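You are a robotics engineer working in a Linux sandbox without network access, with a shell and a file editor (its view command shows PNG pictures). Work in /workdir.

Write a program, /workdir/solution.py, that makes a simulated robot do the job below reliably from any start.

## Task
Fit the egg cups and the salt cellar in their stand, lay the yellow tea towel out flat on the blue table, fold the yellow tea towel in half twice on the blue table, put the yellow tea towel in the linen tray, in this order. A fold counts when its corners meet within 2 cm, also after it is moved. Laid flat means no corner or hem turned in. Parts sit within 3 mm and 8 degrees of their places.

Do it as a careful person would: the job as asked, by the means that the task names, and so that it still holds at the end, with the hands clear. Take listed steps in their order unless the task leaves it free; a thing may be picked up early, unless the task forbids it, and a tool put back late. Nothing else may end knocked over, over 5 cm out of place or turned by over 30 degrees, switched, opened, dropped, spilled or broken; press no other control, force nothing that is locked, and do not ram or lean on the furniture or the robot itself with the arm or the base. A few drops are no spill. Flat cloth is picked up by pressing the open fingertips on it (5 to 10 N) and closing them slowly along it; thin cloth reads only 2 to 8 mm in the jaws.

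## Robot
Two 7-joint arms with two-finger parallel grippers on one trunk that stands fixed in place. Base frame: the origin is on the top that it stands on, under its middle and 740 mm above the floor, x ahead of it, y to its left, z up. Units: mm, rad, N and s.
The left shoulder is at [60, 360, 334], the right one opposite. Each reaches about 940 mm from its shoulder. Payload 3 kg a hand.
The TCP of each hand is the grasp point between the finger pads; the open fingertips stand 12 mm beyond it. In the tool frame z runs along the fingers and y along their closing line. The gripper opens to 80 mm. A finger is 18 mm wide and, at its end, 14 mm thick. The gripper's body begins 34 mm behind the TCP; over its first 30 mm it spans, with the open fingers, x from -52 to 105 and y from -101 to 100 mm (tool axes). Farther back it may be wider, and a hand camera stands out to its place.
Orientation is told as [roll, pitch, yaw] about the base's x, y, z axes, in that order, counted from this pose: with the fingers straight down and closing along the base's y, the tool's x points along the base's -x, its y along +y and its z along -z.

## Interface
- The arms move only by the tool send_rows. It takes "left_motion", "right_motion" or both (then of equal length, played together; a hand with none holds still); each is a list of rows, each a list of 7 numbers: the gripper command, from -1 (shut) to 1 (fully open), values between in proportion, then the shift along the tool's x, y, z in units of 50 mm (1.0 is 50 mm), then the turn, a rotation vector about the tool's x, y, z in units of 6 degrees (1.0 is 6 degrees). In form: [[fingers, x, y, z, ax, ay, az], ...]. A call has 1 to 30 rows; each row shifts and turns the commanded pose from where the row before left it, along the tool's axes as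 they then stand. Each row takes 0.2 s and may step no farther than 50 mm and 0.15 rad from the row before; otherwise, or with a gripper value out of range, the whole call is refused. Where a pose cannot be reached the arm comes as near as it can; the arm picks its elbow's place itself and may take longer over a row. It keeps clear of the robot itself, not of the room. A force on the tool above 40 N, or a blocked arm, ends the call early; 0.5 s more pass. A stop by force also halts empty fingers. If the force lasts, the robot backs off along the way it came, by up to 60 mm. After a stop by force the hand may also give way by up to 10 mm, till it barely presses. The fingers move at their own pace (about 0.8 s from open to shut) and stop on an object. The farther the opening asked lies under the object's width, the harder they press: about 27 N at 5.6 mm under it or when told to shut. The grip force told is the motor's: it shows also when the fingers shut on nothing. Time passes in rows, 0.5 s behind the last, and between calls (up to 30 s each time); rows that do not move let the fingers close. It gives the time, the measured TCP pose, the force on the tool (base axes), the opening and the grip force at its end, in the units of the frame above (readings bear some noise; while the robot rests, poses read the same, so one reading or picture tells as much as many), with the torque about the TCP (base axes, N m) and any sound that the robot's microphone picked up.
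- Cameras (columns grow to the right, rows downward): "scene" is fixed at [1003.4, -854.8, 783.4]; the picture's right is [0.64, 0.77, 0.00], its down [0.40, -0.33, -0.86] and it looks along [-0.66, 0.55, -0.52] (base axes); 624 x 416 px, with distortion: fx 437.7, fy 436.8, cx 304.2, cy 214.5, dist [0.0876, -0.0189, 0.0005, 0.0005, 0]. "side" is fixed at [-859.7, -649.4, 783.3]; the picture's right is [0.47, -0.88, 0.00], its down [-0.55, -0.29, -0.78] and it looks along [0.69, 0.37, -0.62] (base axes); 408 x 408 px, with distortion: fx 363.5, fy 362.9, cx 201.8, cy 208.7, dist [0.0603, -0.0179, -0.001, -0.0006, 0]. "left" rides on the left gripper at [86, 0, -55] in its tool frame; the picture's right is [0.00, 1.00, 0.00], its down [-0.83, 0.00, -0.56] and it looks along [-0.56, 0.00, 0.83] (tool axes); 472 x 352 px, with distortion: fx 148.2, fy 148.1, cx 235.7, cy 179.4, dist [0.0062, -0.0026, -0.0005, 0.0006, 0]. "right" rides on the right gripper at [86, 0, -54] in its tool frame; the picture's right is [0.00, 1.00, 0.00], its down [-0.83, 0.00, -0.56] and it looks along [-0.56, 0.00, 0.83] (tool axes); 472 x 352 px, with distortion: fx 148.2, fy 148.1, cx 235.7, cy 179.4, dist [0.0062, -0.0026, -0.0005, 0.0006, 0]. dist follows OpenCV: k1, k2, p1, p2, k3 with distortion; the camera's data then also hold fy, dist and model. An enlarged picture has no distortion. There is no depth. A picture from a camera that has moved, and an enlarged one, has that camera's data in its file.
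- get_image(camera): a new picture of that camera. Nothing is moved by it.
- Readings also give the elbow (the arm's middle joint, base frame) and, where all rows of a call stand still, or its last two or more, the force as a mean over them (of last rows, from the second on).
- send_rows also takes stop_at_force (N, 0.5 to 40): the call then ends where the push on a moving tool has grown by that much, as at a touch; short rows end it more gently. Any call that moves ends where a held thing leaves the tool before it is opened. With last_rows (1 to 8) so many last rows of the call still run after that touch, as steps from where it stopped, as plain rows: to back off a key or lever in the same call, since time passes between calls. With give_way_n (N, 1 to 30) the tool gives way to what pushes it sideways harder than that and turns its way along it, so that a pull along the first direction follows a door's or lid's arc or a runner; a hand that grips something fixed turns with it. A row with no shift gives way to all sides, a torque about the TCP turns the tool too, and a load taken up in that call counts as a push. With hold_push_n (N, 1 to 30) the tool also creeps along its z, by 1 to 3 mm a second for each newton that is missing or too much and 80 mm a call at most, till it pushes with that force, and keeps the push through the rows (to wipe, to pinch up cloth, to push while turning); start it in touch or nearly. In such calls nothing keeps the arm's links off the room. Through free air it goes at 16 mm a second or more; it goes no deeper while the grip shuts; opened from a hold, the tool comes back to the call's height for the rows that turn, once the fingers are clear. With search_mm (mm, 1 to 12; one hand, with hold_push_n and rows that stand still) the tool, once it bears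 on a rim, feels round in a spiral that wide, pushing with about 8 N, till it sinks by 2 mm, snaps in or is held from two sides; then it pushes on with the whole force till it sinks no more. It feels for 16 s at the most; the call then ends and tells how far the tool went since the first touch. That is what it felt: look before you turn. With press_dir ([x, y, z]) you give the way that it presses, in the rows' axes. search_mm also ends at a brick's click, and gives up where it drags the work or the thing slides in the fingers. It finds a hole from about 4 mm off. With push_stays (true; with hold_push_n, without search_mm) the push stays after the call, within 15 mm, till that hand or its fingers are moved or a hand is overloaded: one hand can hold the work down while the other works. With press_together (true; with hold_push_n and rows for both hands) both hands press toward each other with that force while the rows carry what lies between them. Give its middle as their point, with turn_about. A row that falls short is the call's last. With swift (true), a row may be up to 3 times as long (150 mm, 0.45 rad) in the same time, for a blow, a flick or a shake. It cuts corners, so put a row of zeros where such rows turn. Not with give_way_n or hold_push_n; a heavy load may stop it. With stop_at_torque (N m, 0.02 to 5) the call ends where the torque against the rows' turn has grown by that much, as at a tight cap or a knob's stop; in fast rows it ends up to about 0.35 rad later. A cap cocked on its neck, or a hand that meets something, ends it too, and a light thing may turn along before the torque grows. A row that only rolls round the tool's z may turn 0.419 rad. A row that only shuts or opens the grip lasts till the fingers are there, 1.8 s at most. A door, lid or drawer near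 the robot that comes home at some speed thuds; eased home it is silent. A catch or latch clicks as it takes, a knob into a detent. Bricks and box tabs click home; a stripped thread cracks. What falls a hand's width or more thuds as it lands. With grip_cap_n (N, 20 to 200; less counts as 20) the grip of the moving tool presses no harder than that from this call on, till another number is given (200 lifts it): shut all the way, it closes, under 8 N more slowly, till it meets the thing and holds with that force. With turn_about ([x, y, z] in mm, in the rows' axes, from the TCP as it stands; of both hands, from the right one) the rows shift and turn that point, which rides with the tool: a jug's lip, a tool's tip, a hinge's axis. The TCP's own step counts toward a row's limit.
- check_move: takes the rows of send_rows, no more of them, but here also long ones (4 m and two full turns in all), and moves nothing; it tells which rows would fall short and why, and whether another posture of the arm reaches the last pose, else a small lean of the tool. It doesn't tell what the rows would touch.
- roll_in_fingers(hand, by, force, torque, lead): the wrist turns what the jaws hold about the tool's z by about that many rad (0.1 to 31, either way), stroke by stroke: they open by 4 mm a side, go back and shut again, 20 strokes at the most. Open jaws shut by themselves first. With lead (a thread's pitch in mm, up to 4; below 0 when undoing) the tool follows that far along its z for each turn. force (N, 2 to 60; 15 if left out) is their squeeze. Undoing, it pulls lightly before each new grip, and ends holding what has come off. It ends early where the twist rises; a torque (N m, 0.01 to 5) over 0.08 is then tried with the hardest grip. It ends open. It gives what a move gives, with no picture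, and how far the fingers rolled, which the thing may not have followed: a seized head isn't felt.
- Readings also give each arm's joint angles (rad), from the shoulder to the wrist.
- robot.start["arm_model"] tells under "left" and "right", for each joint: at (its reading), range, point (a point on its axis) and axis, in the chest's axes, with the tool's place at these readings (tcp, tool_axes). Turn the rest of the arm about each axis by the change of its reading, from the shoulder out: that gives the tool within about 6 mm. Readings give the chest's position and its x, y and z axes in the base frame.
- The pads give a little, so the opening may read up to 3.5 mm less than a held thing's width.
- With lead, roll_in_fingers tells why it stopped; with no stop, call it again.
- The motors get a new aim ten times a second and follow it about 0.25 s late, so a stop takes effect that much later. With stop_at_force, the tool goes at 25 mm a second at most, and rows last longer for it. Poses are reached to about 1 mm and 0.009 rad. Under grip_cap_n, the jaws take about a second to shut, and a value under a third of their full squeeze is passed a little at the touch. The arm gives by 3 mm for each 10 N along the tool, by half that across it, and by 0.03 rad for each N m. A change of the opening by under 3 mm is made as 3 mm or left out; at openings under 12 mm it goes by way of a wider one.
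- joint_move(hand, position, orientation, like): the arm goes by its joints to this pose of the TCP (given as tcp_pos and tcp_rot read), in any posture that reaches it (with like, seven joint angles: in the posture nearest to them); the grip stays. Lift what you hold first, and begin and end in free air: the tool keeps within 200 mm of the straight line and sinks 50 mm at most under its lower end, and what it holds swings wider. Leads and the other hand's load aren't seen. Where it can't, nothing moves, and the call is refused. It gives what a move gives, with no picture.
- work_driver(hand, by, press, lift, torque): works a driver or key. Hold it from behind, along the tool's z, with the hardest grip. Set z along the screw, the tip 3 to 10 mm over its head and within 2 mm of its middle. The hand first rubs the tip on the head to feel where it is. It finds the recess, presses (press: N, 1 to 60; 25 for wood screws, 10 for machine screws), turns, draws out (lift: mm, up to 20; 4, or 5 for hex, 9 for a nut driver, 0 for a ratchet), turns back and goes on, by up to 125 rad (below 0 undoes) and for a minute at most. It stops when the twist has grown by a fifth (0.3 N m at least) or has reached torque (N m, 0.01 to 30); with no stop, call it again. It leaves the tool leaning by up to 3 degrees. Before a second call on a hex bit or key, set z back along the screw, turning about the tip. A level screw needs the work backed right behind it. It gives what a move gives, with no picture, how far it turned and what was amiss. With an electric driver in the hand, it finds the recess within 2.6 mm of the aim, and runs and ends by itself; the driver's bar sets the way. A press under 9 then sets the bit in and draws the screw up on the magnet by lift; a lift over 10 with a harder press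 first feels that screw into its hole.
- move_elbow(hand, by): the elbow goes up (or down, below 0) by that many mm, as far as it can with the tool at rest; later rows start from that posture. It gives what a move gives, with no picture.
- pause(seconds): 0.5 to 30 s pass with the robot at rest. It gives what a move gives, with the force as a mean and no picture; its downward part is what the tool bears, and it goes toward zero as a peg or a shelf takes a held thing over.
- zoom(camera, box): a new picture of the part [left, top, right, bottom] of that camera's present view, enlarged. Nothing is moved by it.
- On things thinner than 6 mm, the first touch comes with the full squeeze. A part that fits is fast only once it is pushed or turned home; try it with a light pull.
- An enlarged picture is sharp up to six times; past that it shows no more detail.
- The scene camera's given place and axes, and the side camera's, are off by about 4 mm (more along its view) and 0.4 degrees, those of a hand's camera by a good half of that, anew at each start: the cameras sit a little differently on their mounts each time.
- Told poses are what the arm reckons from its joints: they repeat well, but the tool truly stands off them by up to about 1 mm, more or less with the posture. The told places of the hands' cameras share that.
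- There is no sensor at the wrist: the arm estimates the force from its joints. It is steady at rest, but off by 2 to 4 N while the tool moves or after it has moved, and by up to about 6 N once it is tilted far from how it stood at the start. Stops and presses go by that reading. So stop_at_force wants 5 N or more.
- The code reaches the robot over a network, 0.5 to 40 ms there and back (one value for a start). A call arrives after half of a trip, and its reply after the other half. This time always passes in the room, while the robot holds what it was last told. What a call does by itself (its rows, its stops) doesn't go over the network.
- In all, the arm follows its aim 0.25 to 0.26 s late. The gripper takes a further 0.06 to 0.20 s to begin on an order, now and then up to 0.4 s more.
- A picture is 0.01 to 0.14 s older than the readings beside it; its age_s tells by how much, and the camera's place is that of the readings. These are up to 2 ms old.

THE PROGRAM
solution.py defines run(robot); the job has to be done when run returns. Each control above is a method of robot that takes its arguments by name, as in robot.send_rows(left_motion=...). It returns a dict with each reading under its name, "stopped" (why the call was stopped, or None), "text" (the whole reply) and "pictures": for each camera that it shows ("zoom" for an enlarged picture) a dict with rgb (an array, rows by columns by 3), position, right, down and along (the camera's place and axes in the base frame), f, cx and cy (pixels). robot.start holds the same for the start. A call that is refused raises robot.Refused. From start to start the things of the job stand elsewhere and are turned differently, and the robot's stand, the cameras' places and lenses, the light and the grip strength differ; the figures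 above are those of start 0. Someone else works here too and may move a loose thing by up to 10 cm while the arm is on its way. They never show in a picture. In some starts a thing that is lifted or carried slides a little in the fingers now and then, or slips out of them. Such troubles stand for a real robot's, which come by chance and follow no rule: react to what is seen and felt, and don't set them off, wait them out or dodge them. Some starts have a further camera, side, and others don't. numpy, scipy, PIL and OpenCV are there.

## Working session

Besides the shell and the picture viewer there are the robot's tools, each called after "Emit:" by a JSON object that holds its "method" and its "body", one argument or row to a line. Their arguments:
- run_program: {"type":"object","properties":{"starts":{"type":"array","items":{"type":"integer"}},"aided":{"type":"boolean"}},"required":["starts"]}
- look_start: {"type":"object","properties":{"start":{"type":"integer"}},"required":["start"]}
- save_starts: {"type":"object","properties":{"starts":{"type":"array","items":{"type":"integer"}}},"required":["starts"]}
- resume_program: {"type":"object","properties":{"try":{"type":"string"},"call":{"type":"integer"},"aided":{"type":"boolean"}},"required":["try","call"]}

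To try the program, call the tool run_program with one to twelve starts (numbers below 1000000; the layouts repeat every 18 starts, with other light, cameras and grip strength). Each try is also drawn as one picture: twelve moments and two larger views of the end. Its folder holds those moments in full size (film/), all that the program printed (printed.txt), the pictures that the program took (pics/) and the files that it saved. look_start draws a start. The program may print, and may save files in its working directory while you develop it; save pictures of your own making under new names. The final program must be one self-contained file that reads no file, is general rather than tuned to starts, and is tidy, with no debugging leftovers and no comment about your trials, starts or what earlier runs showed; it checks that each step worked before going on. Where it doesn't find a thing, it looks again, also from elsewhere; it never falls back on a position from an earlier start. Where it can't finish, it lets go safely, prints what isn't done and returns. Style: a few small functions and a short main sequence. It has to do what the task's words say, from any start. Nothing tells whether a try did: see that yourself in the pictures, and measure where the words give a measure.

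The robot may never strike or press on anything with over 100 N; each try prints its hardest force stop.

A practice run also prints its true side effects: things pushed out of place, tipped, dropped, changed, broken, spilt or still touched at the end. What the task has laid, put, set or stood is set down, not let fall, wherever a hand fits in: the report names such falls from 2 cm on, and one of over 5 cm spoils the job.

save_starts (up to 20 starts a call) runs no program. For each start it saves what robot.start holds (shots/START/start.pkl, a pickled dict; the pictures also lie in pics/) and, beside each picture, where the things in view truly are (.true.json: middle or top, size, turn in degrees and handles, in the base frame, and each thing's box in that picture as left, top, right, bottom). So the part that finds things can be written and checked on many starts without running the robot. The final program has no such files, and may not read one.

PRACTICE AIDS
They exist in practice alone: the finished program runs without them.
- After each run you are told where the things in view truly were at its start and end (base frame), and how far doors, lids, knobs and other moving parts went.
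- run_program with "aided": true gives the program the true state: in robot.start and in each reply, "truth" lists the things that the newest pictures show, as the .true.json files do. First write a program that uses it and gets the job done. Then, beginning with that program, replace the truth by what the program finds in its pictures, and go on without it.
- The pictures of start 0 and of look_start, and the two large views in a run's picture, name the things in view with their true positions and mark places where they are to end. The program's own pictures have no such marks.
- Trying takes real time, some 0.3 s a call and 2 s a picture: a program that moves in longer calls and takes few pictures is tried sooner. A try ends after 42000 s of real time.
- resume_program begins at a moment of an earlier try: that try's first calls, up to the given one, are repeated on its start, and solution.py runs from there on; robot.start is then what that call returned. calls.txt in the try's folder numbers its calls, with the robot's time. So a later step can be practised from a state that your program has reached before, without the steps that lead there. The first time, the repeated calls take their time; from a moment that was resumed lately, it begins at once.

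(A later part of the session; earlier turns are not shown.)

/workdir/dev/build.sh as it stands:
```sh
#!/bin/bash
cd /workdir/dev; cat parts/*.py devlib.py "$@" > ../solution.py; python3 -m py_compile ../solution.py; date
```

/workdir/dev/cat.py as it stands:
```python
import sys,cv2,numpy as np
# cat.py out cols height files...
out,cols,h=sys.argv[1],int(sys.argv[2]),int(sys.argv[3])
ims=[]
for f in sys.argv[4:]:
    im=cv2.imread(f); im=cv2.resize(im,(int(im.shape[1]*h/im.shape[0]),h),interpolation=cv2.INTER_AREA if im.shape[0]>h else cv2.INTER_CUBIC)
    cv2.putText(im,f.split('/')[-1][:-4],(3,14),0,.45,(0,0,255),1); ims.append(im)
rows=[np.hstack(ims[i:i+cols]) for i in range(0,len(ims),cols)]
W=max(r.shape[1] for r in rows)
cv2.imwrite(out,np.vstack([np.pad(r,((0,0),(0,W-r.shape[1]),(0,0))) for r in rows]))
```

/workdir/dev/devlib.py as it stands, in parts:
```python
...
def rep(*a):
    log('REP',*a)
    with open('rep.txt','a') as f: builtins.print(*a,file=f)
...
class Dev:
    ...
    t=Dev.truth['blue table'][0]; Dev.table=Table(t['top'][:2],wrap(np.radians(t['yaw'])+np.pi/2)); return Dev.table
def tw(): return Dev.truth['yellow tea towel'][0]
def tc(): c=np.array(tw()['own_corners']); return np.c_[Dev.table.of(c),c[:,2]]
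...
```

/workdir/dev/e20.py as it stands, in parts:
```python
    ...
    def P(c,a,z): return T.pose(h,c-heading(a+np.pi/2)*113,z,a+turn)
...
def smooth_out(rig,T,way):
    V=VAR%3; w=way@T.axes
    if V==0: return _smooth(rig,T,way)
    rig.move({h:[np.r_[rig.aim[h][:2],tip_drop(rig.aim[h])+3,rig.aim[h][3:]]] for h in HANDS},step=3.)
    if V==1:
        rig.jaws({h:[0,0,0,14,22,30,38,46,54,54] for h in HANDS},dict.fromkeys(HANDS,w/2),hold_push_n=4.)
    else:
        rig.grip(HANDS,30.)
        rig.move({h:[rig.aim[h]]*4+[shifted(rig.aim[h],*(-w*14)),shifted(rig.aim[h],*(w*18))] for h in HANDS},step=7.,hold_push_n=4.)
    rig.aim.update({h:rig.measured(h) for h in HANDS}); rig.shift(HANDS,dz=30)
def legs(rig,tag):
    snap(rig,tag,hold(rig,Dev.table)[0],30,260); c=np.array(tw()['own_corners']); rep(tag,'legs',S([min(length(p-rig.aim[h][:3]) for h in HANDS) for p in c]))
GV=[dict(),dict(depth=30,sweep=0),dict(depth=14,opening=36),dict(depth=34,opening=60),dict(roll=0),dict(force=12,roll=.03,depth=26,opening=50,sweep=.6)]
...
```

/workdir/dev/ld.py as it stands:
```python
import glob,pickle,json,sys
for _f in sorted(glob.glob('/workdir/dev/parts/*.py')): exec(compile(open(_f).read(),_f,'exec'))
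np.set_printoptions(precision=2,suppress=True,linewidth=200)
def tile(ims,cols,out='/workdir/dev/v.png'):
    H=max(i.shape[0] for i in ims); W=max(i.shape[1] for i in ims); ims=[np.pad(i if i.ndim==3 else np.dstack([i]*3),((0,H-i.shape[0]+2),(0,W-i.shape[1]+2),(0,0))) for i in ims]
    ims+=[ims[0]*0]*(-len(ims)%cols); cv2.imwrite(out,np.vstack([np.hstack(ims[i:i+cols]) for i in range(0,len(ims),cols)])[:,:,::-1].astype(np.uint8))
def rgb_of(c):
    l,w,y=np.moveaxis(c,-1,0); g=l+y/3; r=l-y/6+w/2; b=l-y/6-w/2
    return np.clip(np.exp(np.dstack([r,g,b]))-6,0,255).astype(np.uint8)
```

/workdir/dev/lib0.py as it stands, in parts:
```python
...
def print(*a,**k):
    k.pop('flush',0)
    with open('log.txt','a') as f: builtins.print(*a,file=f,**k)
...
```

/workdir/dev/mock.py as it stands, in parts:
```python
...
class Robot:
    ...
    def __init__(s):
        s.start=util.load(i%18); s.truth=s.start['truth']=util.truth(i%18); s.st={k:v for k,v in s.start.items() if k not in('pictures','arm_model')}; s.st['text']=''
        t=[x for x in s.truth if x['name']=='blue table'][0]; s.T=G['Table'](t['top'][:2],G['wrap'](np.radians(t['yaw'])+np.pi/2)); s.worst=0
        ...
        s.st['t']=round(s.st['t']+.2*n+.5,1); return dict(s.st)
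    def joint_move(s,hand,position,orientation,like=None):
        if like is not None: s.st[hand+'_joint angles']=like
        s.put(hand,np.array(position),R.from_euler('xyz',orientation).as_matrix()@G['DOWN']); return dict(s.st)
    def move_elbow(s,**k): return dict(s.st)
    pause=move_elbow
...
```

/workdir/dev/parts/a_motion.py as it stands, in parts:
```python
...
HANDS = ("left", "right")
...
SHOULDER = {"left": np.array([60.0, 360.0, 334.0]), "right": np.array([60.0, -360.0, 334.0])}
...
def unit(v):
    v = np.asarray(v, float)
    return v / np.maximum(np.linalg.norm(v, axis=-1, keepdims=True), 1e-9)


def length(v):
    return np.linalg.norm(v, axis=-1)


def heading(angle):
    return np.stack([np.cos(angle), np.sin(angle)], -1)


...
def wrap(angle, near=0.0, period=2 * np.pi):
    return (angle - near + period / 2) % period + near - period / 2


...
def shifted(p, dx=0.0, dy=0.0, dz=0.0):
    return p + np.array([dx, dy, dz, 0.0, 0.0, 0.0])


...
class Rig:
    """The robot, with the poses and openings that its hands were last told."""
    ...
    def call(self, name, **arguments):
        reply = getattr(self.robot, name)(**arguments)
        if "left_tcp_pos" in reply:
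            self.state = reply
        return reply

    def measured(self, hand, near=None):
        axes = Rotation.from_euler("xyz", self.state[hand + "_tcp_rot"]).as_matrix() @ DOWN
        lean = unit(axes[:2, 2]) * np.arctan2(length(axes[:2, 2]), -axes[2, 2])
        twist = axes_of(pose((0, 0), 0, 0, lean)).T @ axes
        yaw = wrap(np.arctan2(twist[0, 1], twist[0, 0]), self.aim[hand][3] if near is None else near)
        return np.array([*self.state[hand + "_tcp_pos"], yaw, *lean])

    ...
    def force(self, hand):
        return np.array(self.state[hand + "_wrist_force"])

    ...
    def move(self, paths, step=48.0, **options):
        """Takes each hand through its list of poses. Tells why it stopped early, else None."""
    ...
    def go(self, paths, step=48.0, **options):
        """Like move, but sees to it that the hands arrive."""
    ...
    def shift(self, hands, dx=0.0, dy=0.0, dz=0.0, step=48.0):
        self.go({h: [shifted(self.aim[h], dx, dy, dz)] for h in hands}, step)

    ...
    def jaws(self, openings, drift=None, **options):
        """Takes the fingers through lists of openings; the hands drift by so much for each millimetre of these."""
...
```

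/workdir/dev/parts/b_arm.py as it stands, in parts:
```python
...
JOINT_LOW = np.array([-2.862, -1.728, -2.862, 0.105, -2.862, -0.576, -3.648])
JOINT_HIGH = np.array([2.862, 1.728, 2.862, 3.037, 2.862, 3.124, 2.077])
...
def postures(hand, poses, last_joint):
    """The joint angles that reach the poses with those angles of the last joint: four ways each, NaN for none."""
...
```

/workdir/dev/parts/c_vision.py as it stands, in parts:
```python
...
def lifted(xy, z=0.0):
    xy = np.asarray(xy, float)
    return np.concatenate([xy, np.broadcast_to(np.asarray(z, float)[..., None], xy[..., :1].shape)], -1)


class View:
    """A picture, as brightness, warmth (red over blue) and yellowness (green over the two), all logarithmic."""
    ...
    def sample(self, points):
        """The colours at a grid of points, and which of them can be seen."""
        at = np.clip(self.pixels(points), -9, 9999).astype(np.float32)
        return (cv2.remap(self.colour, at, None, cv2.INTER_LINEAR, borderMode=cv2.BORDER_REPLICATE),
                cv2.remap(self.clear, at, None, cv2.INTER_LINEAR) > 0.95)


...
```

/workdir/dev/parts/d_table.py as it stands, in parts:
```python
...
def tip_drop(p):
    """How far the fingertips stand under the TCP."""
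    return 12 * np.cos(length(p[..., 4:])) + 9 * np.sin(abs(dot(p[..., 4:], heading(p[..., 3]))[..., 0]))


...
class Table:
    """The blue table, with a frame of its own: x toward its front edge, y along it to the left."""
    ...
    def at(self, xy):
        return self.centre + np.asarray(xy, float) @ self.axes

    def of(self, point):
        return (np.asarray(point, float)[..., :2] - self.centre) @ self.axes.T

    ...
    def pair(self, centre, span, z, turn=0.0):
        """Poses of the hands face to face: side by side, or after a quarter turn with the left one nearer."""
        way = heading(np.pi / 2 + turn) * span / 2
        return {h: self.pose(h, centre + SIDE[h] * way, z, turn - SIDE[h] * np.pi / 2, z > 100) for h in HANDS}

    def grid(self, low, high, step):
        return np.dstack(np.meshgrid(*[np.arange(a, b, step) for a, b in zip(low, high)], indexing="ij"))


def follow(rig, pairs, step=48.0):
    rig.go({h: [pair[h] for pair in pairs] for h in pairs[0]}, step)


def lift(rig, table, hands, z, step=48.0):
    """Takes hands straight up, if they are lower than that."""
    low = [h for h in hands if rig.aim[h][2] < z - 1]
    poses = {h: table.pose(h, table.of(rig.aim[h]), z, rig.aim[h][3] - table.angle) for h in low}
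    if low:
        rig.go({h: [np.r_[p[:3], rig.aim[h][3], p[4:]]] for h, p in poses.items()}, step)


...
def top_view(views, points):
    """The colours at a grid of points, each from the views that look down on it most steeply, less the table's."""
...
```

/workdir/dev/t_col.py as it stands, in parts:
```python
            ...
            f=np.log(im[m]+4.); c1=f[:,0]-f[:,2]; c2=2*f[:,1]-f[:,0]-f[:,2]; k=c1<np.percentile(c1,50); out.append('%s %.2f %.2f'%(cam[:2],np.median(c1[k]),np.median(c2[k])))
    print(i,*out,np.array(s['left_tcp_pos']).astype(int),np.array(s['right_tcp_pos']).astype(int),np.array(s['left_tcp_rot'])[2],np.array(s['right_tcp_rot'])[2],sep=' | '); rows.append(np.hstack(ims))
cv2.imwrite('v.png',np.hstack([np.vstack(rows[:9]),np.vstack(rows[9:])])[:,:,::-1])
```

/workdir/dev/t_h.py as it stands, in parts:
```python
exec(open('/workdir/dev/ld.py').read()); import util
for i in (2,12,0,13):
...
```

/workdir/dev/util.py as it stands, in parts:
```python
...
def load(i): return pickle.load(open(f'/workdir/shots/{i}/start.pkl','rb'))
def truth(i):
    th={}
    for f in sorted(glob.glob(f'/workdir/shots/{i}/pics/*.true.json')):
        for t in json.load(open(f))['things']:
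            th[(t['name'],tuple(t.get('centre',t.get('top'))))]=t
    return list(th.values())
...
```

```bash
cd /workdir; python3 dev/cat.py dev/v.png 6 220 runs/024_start30/s01*.png $(ls runs/024_start2/s*.png | sed -n '1,2p;5,6p;9,11p') $(ls runs/024_start92/s*.png | sed -n '2,4p;7p') $(ls runs/024_start38/s*.png | sed -n '2p;6,11p') $(ls runs/024_start56/s*.png | sed -n '6p;8,11p'); grep -h '^#[1-4] ' runs/024_start12/log.txt | cut -c1-190; grep -h '^#12[0-2] ' runs/024_start38/log.txt | cut -c1-420;  grep -h '^#12[3-7] ' runs/024_start56/log.txt | sed -E 's/ q\[[^]]*\] e\[[^]]*\]//g' | cut -c1-200
```

```text
#1 send_rows t 6.0 l [126.9 193.0 148.3 188.9 0.3 -0.1] F[0,-1,0] w40.1/0.1 q[0.04,0.09,0.19,2.51,-0.03,0.54,-3.52] e[169,340,641] 
#2 send_rows t 7.5 l [127.3 192.7 24.3 -170.9 0.2 0.0] F[-2,1,0] w40.1/0.0 q[0.08,0.45,0.12,2.46,-0.2,0.24,-3.38] e[269,334,584] 
#3 send_rows t 8.6 l [127.4 192.5 25.5 -171.1 0.2 0.0] F[-1,0,-1] w3.8/36.4 q[0.07,0.44,0.12,2.46,-0.21,0.25,-3.39] e[268,334,584] 
#4 send_rows t 10.7 l [148.5 274.4 24.9 -174.6 -0.2 -0.0] F[0,-1,1] w4.0/36.3 q[-0.19,0.56,0.27,2.23,-0.39,0.39,-3.43] e[297,383,558] stopped in row 8 (left hand): the force on the tool pass
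#120 send_rows t 243.0 l [70.0 254.4 90.1 -90.1 0.1 13.7] F[0,0,-1] w21.8/0.1 q[1.62,-0.08,-0.88,2.9,-0.5,0.52,-0.36] e[122,331,653] r [71.3 -54.9 91.7 90.2 -0.4 -13.7] F[0,-1,-2] w22.4/0.0 q[1.28,-0.07,-0.53,2.9,-0.42,0.51,-0.43] e[114,-324,654] 
#121 send_rows t 243.7 l [69.8 255.1 130.3 -90.0 0.3 14.5] F[-1,0,-1] w21.8/0.1 q[1.55,-0.29,-0.82,2.89,-0.61,0.74,-0.29] e[120,399,653] r [71.2 -55.0 132.5 90.2 -0.1 -14.7] F[2,-1,-1] w22.4/0.1 q[1.26,-0.24,-0.5,2.89,-0.47,0.7,-0.4] e[96,-377,658] 
#122 send_rows t 245.7 l [124.8 282.2 207.1 -90.3 -0.1 7.9] F[0,0,1] w21.8/0.2 q[1.32,-0.56,-0.76,2.83,-0.61,0.94,-0.5] e[85,489,633] r [127.7 -83.6 211.1 90.4 -0.3 -7.7] F[1,-1,-1] w22.4/0.1 q[1.14,-0.51,-0.58,2.83,-0.49,0.9,-0.61] e[63,-464,644] stopped in row 4 (left hand): the arm was blocked (forearm on something outside); the comm
#123 send_rows t 234.5 l [50.9 103.3 15.1 -0.8 -0.1 0.0] F[0,2,0] w57.7/0.0 r [357.8 99.4 15.7 178.9 0.0 0.2] F[-1,1,0] w58.0/0.0 
#124 send_rows t 236.4 l [51.0 102.6 13.7 -0.8 -0.1 0.0] F[-1,1,4] w51.8/0.1 r [359.0 100.4 14.6 178.8 0.3 0.1] F[0,0,1] w53.3/0.1 stopped in row 6 (left hand): the force on the tool passed its limit 
#125 send_rows t 237.8 l [51.0 102.4 14.1 -0.8 -0.1 0.0] F[2,0,0] w51.8/0.1 r [359.3 100.8 14.5 178.8 0.3 0.1] F[1,0,1] w53.3/0.4 stopped in row 5 (left hand): the force on the tool passed its limit a
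#126 send_rows t 239.3 l [51.3 101.8 14.0 -0.8 -0.2 0.1] F[0,2,2] w51.8/0.1 r [359.6 100.8 14.6 178.8 0.3 0.1] F[2,-1,1] w53.3/0.7 stopped in row 4 (left hand): the force on the tool passed its limit 
#127 send_rows t 240.6 l [51.0 101.1 14.2 -0.8 -0.2 0.0] F[-1,1,0] w51.8/0.1 r [359.9 101.1 14.6 178.8 0.3 0.1] F[0,0,0] w53.3/0.1 stopped in row 4 (left hand): the force on the tool passed its limit 
```

View /workdir/dev/v.png

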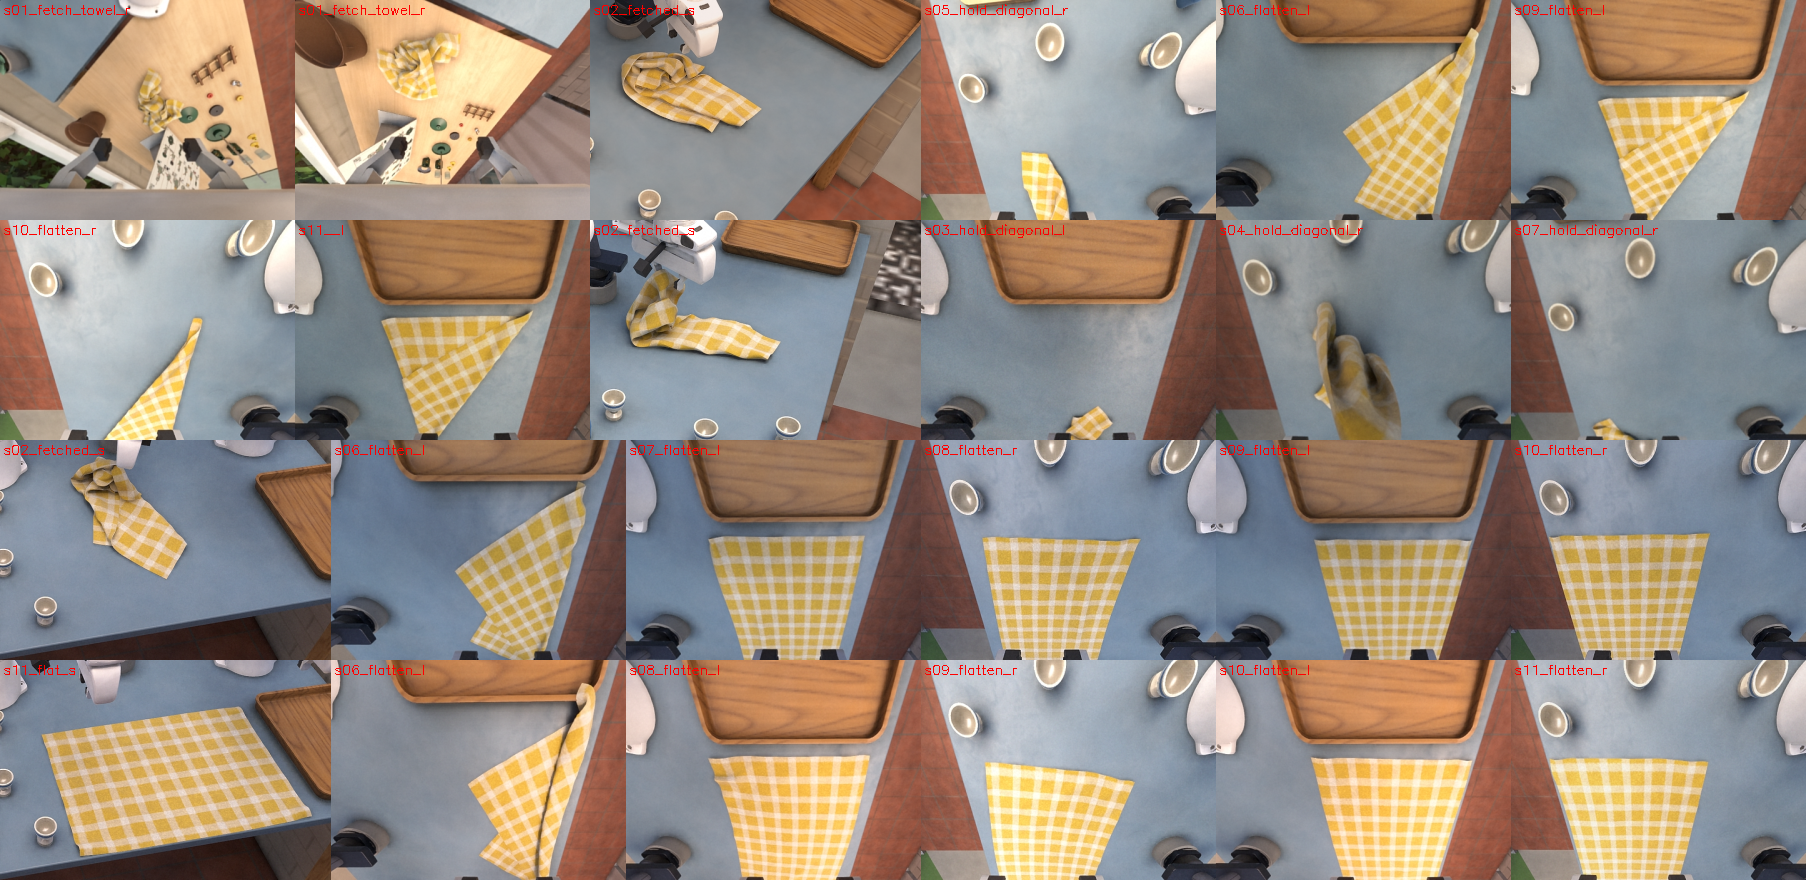

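```bash
cd /workdir/dev; cat >> ld.py <<'EOF'
def tab(tr): t=tr['blue table'][0]; return Table(t['top'][:2],wrap(np.radians(t['yaw'])+np.pi/2))
def loadv(f):
    p,st,tr=pickle.load(open(f[:-4]+'.pkl','rb'))
    if 'rgb' not in p: p['rgb']=cv2.imread(f[:-4]+'.png')[:,:,::-1].copy()
    return View(p,st,{'l':'left','r':'right'}.get(f[-5],'right' if 'heap' in f else None)),st,tr
EOF
cat > t_o.py <<'EOF'
exec(open('/workdir/dev/ld.py').read()); import util
for s in(2,20,74,38,56):
    V,st,tr=loadv(f'/workdir/runs/024_start{s}/s06_flatten_l.pkl'); T=tab(tr); g=T.grid((-100,-250),(374,450),2.); c,seen=top_view([V],lifted(T.at(g)))
    w=cv2.GaussianBlur(c[...,1],(0,0),1); z=np.gradient(w,axis=0)+1j*np.gradient(w,axis=1); m=z**4/np.maximum(abs(z),1e-6)**2; ok=ndimage.binary_erosion(seen&(w>.25),iterations=3)
    C=T.of(np.array(tr['yellow tea towel'][0]['own_corners'])); o=np.argsort(C[:,0])[:2]; D,B=sorted(C[o],key=lambda p:-p[1]); out=[]
    for p in(D+[60,-10],(B+D)/2+[130,0],(B+D)/2+[170,0]):
        k=ok&(length(g-p)<50); out.append('%d(%.2f)'%(np.degrees(np.angle(m[k].sum())),abs(m[k].sum())/abs(m[k]).sum()))
    print(s,D.round(),B.round(),*out)
ims=[]
for i in range(18):
    s=util.load(i); th=util.truth(i); tr={t['name']:[t] for t in th}; T=tab(tr); g=T.grid((-400,-1200),(375,-480),3.5); best=None
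    C=T.of(np.array(tr['yellow tea towel'][0]['own_corners']))
    for cam in('scene','side'):
        if cam in s['pictures']:
            V=View(s['pictures'][cam],s); c,seen=V.sample(lifted(T.at(g),5.)); sc=seen[length(g-C.mean(0))<200].mean()*unit(V.position-np.r_[T.at(C.mean(0)),0])[2]
            if best is None or sc>best[0]: best=(sc,rgb_of(c))
    im=best[1].copy(); P=lambda p:tuple(((p-[-400,-1200])/3.5)[::-1].astype(int).tolist())
    for j,p in enumerate(C): cv2.circle(im,P(p),3,(255,0,0) if j==0 else (0,0,255),-1)
    cv2.circle(im,P(T.of(SHOULDER['right'])),80,(0,255,0),1); cv2.putText(im,str(i),(2,14),0,.5,(255,0,0),2); ims.append(im)
tile(ims,6)
EOF
python3 t_o.py
```

```text
2 [ 77. 223.] [ 73. -15.] 129(0.56) -133(0.52) -133(0.46)
20 [ 90. 209.] [ 97. -23.] 140(0.58) -133(0.48) -137(0.49)
74 [ 97. 227.] [ 70. -13.] 121(0.50) -138(0.48) -134(0.46)
38 [ 65. 223.] [ 71. -17.] 130(0.58) 126(0.47) 127(0.55)
56 [100. 242.] [101.  12.] 115(0.60) 112(0.49) 109(0.43)
```

View /workdir/dev/v.png

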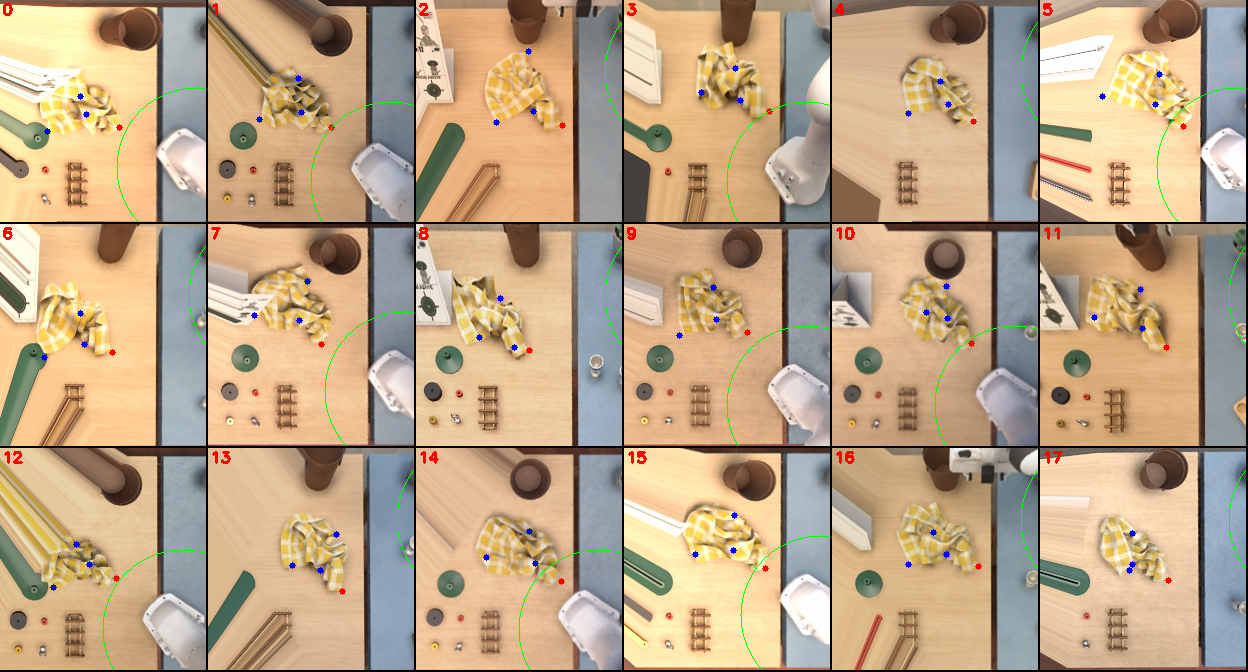

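```bash
cd /workdir/dev; cat > e21.py <<'EOF'
@guarded
def run(robot):
    rig=Rig(robot); T=Dev.table=Table((210,-100),0.); rng=np.random.default_rng(1); res={}
    rig.shift(HANDS,dz=10)
    for i in range(11):
        for name,F,pitch in(('7',7,0),('4',4,0),('7p',7,.14),('pos',0,0),('posp',0,.14)):
            c=np.array([195.,100])+(rng.uniform(-20,20,2)*[1,4] if i else 0); P=T.pair(c,290,15,np.pi/2)
            for h,p in P.items(): p[4:]-=heading(p[3])*pitch; p[2]=tip_drop(p)+3.7; rig.opening[h]=58.
            rig.go({h:[shifted(p,dz=8)] for h,p in P.items()}); why=rig.move({h:[p] for h,p in P.items()},step=7.)
            if not F and not why: why=rig.move({h:[shifted(p,dz=-4.5)] for h,p in P.items()},step=1.5)
            W=[58]*(5 if F else 1)+[54,50,46,42,42,46,50,54,58]
            if not why: why=rig.jaws({h:W for h in HANDS},**({'hold_push_n':float(F)} if F else {}))
            z=[rig.measured(h)[2]-P[h][2]+3.7 for h in HANDS]
            res.setdefault(name,[]).append('%s%s@%s'%(why.split('(')[1][0],why.split(' at ')[1][:2],why.split('row ')[1][:2].strip()) if why and ' at ' in why else '%.1f/%.1f(%d/%d)'%(*z,*[rig.force(h)[2] for h in HANDS]))
            rig.aim.update({h:rig.measured(h) for h in HANDS}); rig.shift(HANDS,dz=10)
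    for k,v in res.items(): rep(k,*v)
    lift(rig,T,HANDS,150); follow(rig,[T.pair(np.array([190.,100]),300,200,t) for t in(1.2,.6,0)])
    for k in range(2):
        for x,s,z in((425,300,200),(70,310,40),(70,310,100),(25,480,100)): follow(rig,[T.pair(np.array([x,100.]),s,z)])
        rep('q',rig.state['left_joint angles'],rig.state['t'])
        if k==0: rig.call('move_elbow',hand='left',by=200)
        else:
            Q=postures('left',rig.aim['left'],np.linspace(-3.6,2.05,114)); Q=Q[((Q>JOINT_LOW)&(Q<JOINT_HIGH)).all(1)]; q=Q[np.argmin(abs(Q[:,2]))]; rep('want',q.round(2).tolist())
            rig.call('joint_move',hand='left',position=rig.state['left_tcp_pos'],orientation=rig.state['left_tcp_rot'],like=q.tolist())
        rep('q',rig.state['left_joint angles'],rig.state['t'],rig.state['left_elbow'])
EOF
./build.sh e21.py
```

```text
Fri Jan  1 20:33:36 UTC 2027
```

Emit:
{"method": "resume_program", "body": {
  "try": "024_start56",
  "call": 123,
  "aided": true
}}

```text
start 56: the program ran to its end; ended at 287 s after 25 calls; force stops 7, the hardest at 70 N; side effects: drying towel is still touched; picture: runs/025_start56/film.png
truly, at the start (base frame, mm): egg cup stand middle [474.0, -502.0, 8.0], turned 95.0 degrees; banded egg cup middle [326.0, -532.0, 26.0], turned 41.0 degrees; banded egg cup middle [531.0, -319.0, 26.0], turned 13.0 degrees; banded egg cup middle [199.0, -373.0, 26.0], turned -37.0 degrees; banded egg cup middle [390.0, -382.0, 26.0], turned -21.0 degrees; blue salt cellar middle [168.0, -447.0, 35.0], turned 1.0 degrees; yellow tea towel middle [144.0, -906.0, 22.0], its own corners [[250.0, -788.0, 1.0], [199.0, -888.0, 1.0], [-10.0, -908.0, 1.0], [239.0, -1020.0, 1.0]], 25% lying open; blue table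 top [210.0, -100.0, 0.0], turned -90.0 degrees; linen tray inside top [361.0, 365.0, 5.0], turned -89.0 degrees; plastic plant pot middle [-85.0, -910.0, 60.0], turned -90.0 degrees; succulent middle [-85.0, -570.0, 53.0], turned 160.0 degrees
truly, at the end (base frame, mm): egg cup stand middle [474.0, -502.0, 8.0], turned 95.0 degrees; banded egg cup middle [326.0, -532.0, 26.0], turned 41.0 degrees; banded egg cup middle [531.0, -319.0, 26.0], turned 13.0 degrees; banded egg cup middle [199.0, -373.0, 26.0], turned -37.0 degrees; banded egg cup middle [390.0, -382.0, 26.0], turned -21.0 degrees; blue salt cellar middle [168.0, -447.0, 35.0], turned 1.0 degrees; yellow tea towel middle [409.0, 9.0, 2.0], its own corners [[255.0, -245.0, 1.0], [600.0, -220.0, 0.0], [578.0, 250.0, 1.0], [230.0, 253.0, 1.0]], 95% lying open; blue table top [210.0, -100.0, 0.0], turned -90.0 degrees; linen tray inside top [390.0, 407.0, 5.0], turned -90.0 degrees; linen tray middle [390.0, 407.0, 15.0], turned 90.0 degrees
```

```bash
cd /workdir; grep -v '^!' runs/025*/rep.txt | cut -c1-260
```

```text
EXC #25 Trouble('stopped in row 1 (left hand): the force on the tool passed its limit at 54 N (the readings are from after the stop); the commanded pose is no ['shift', 'go']
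```

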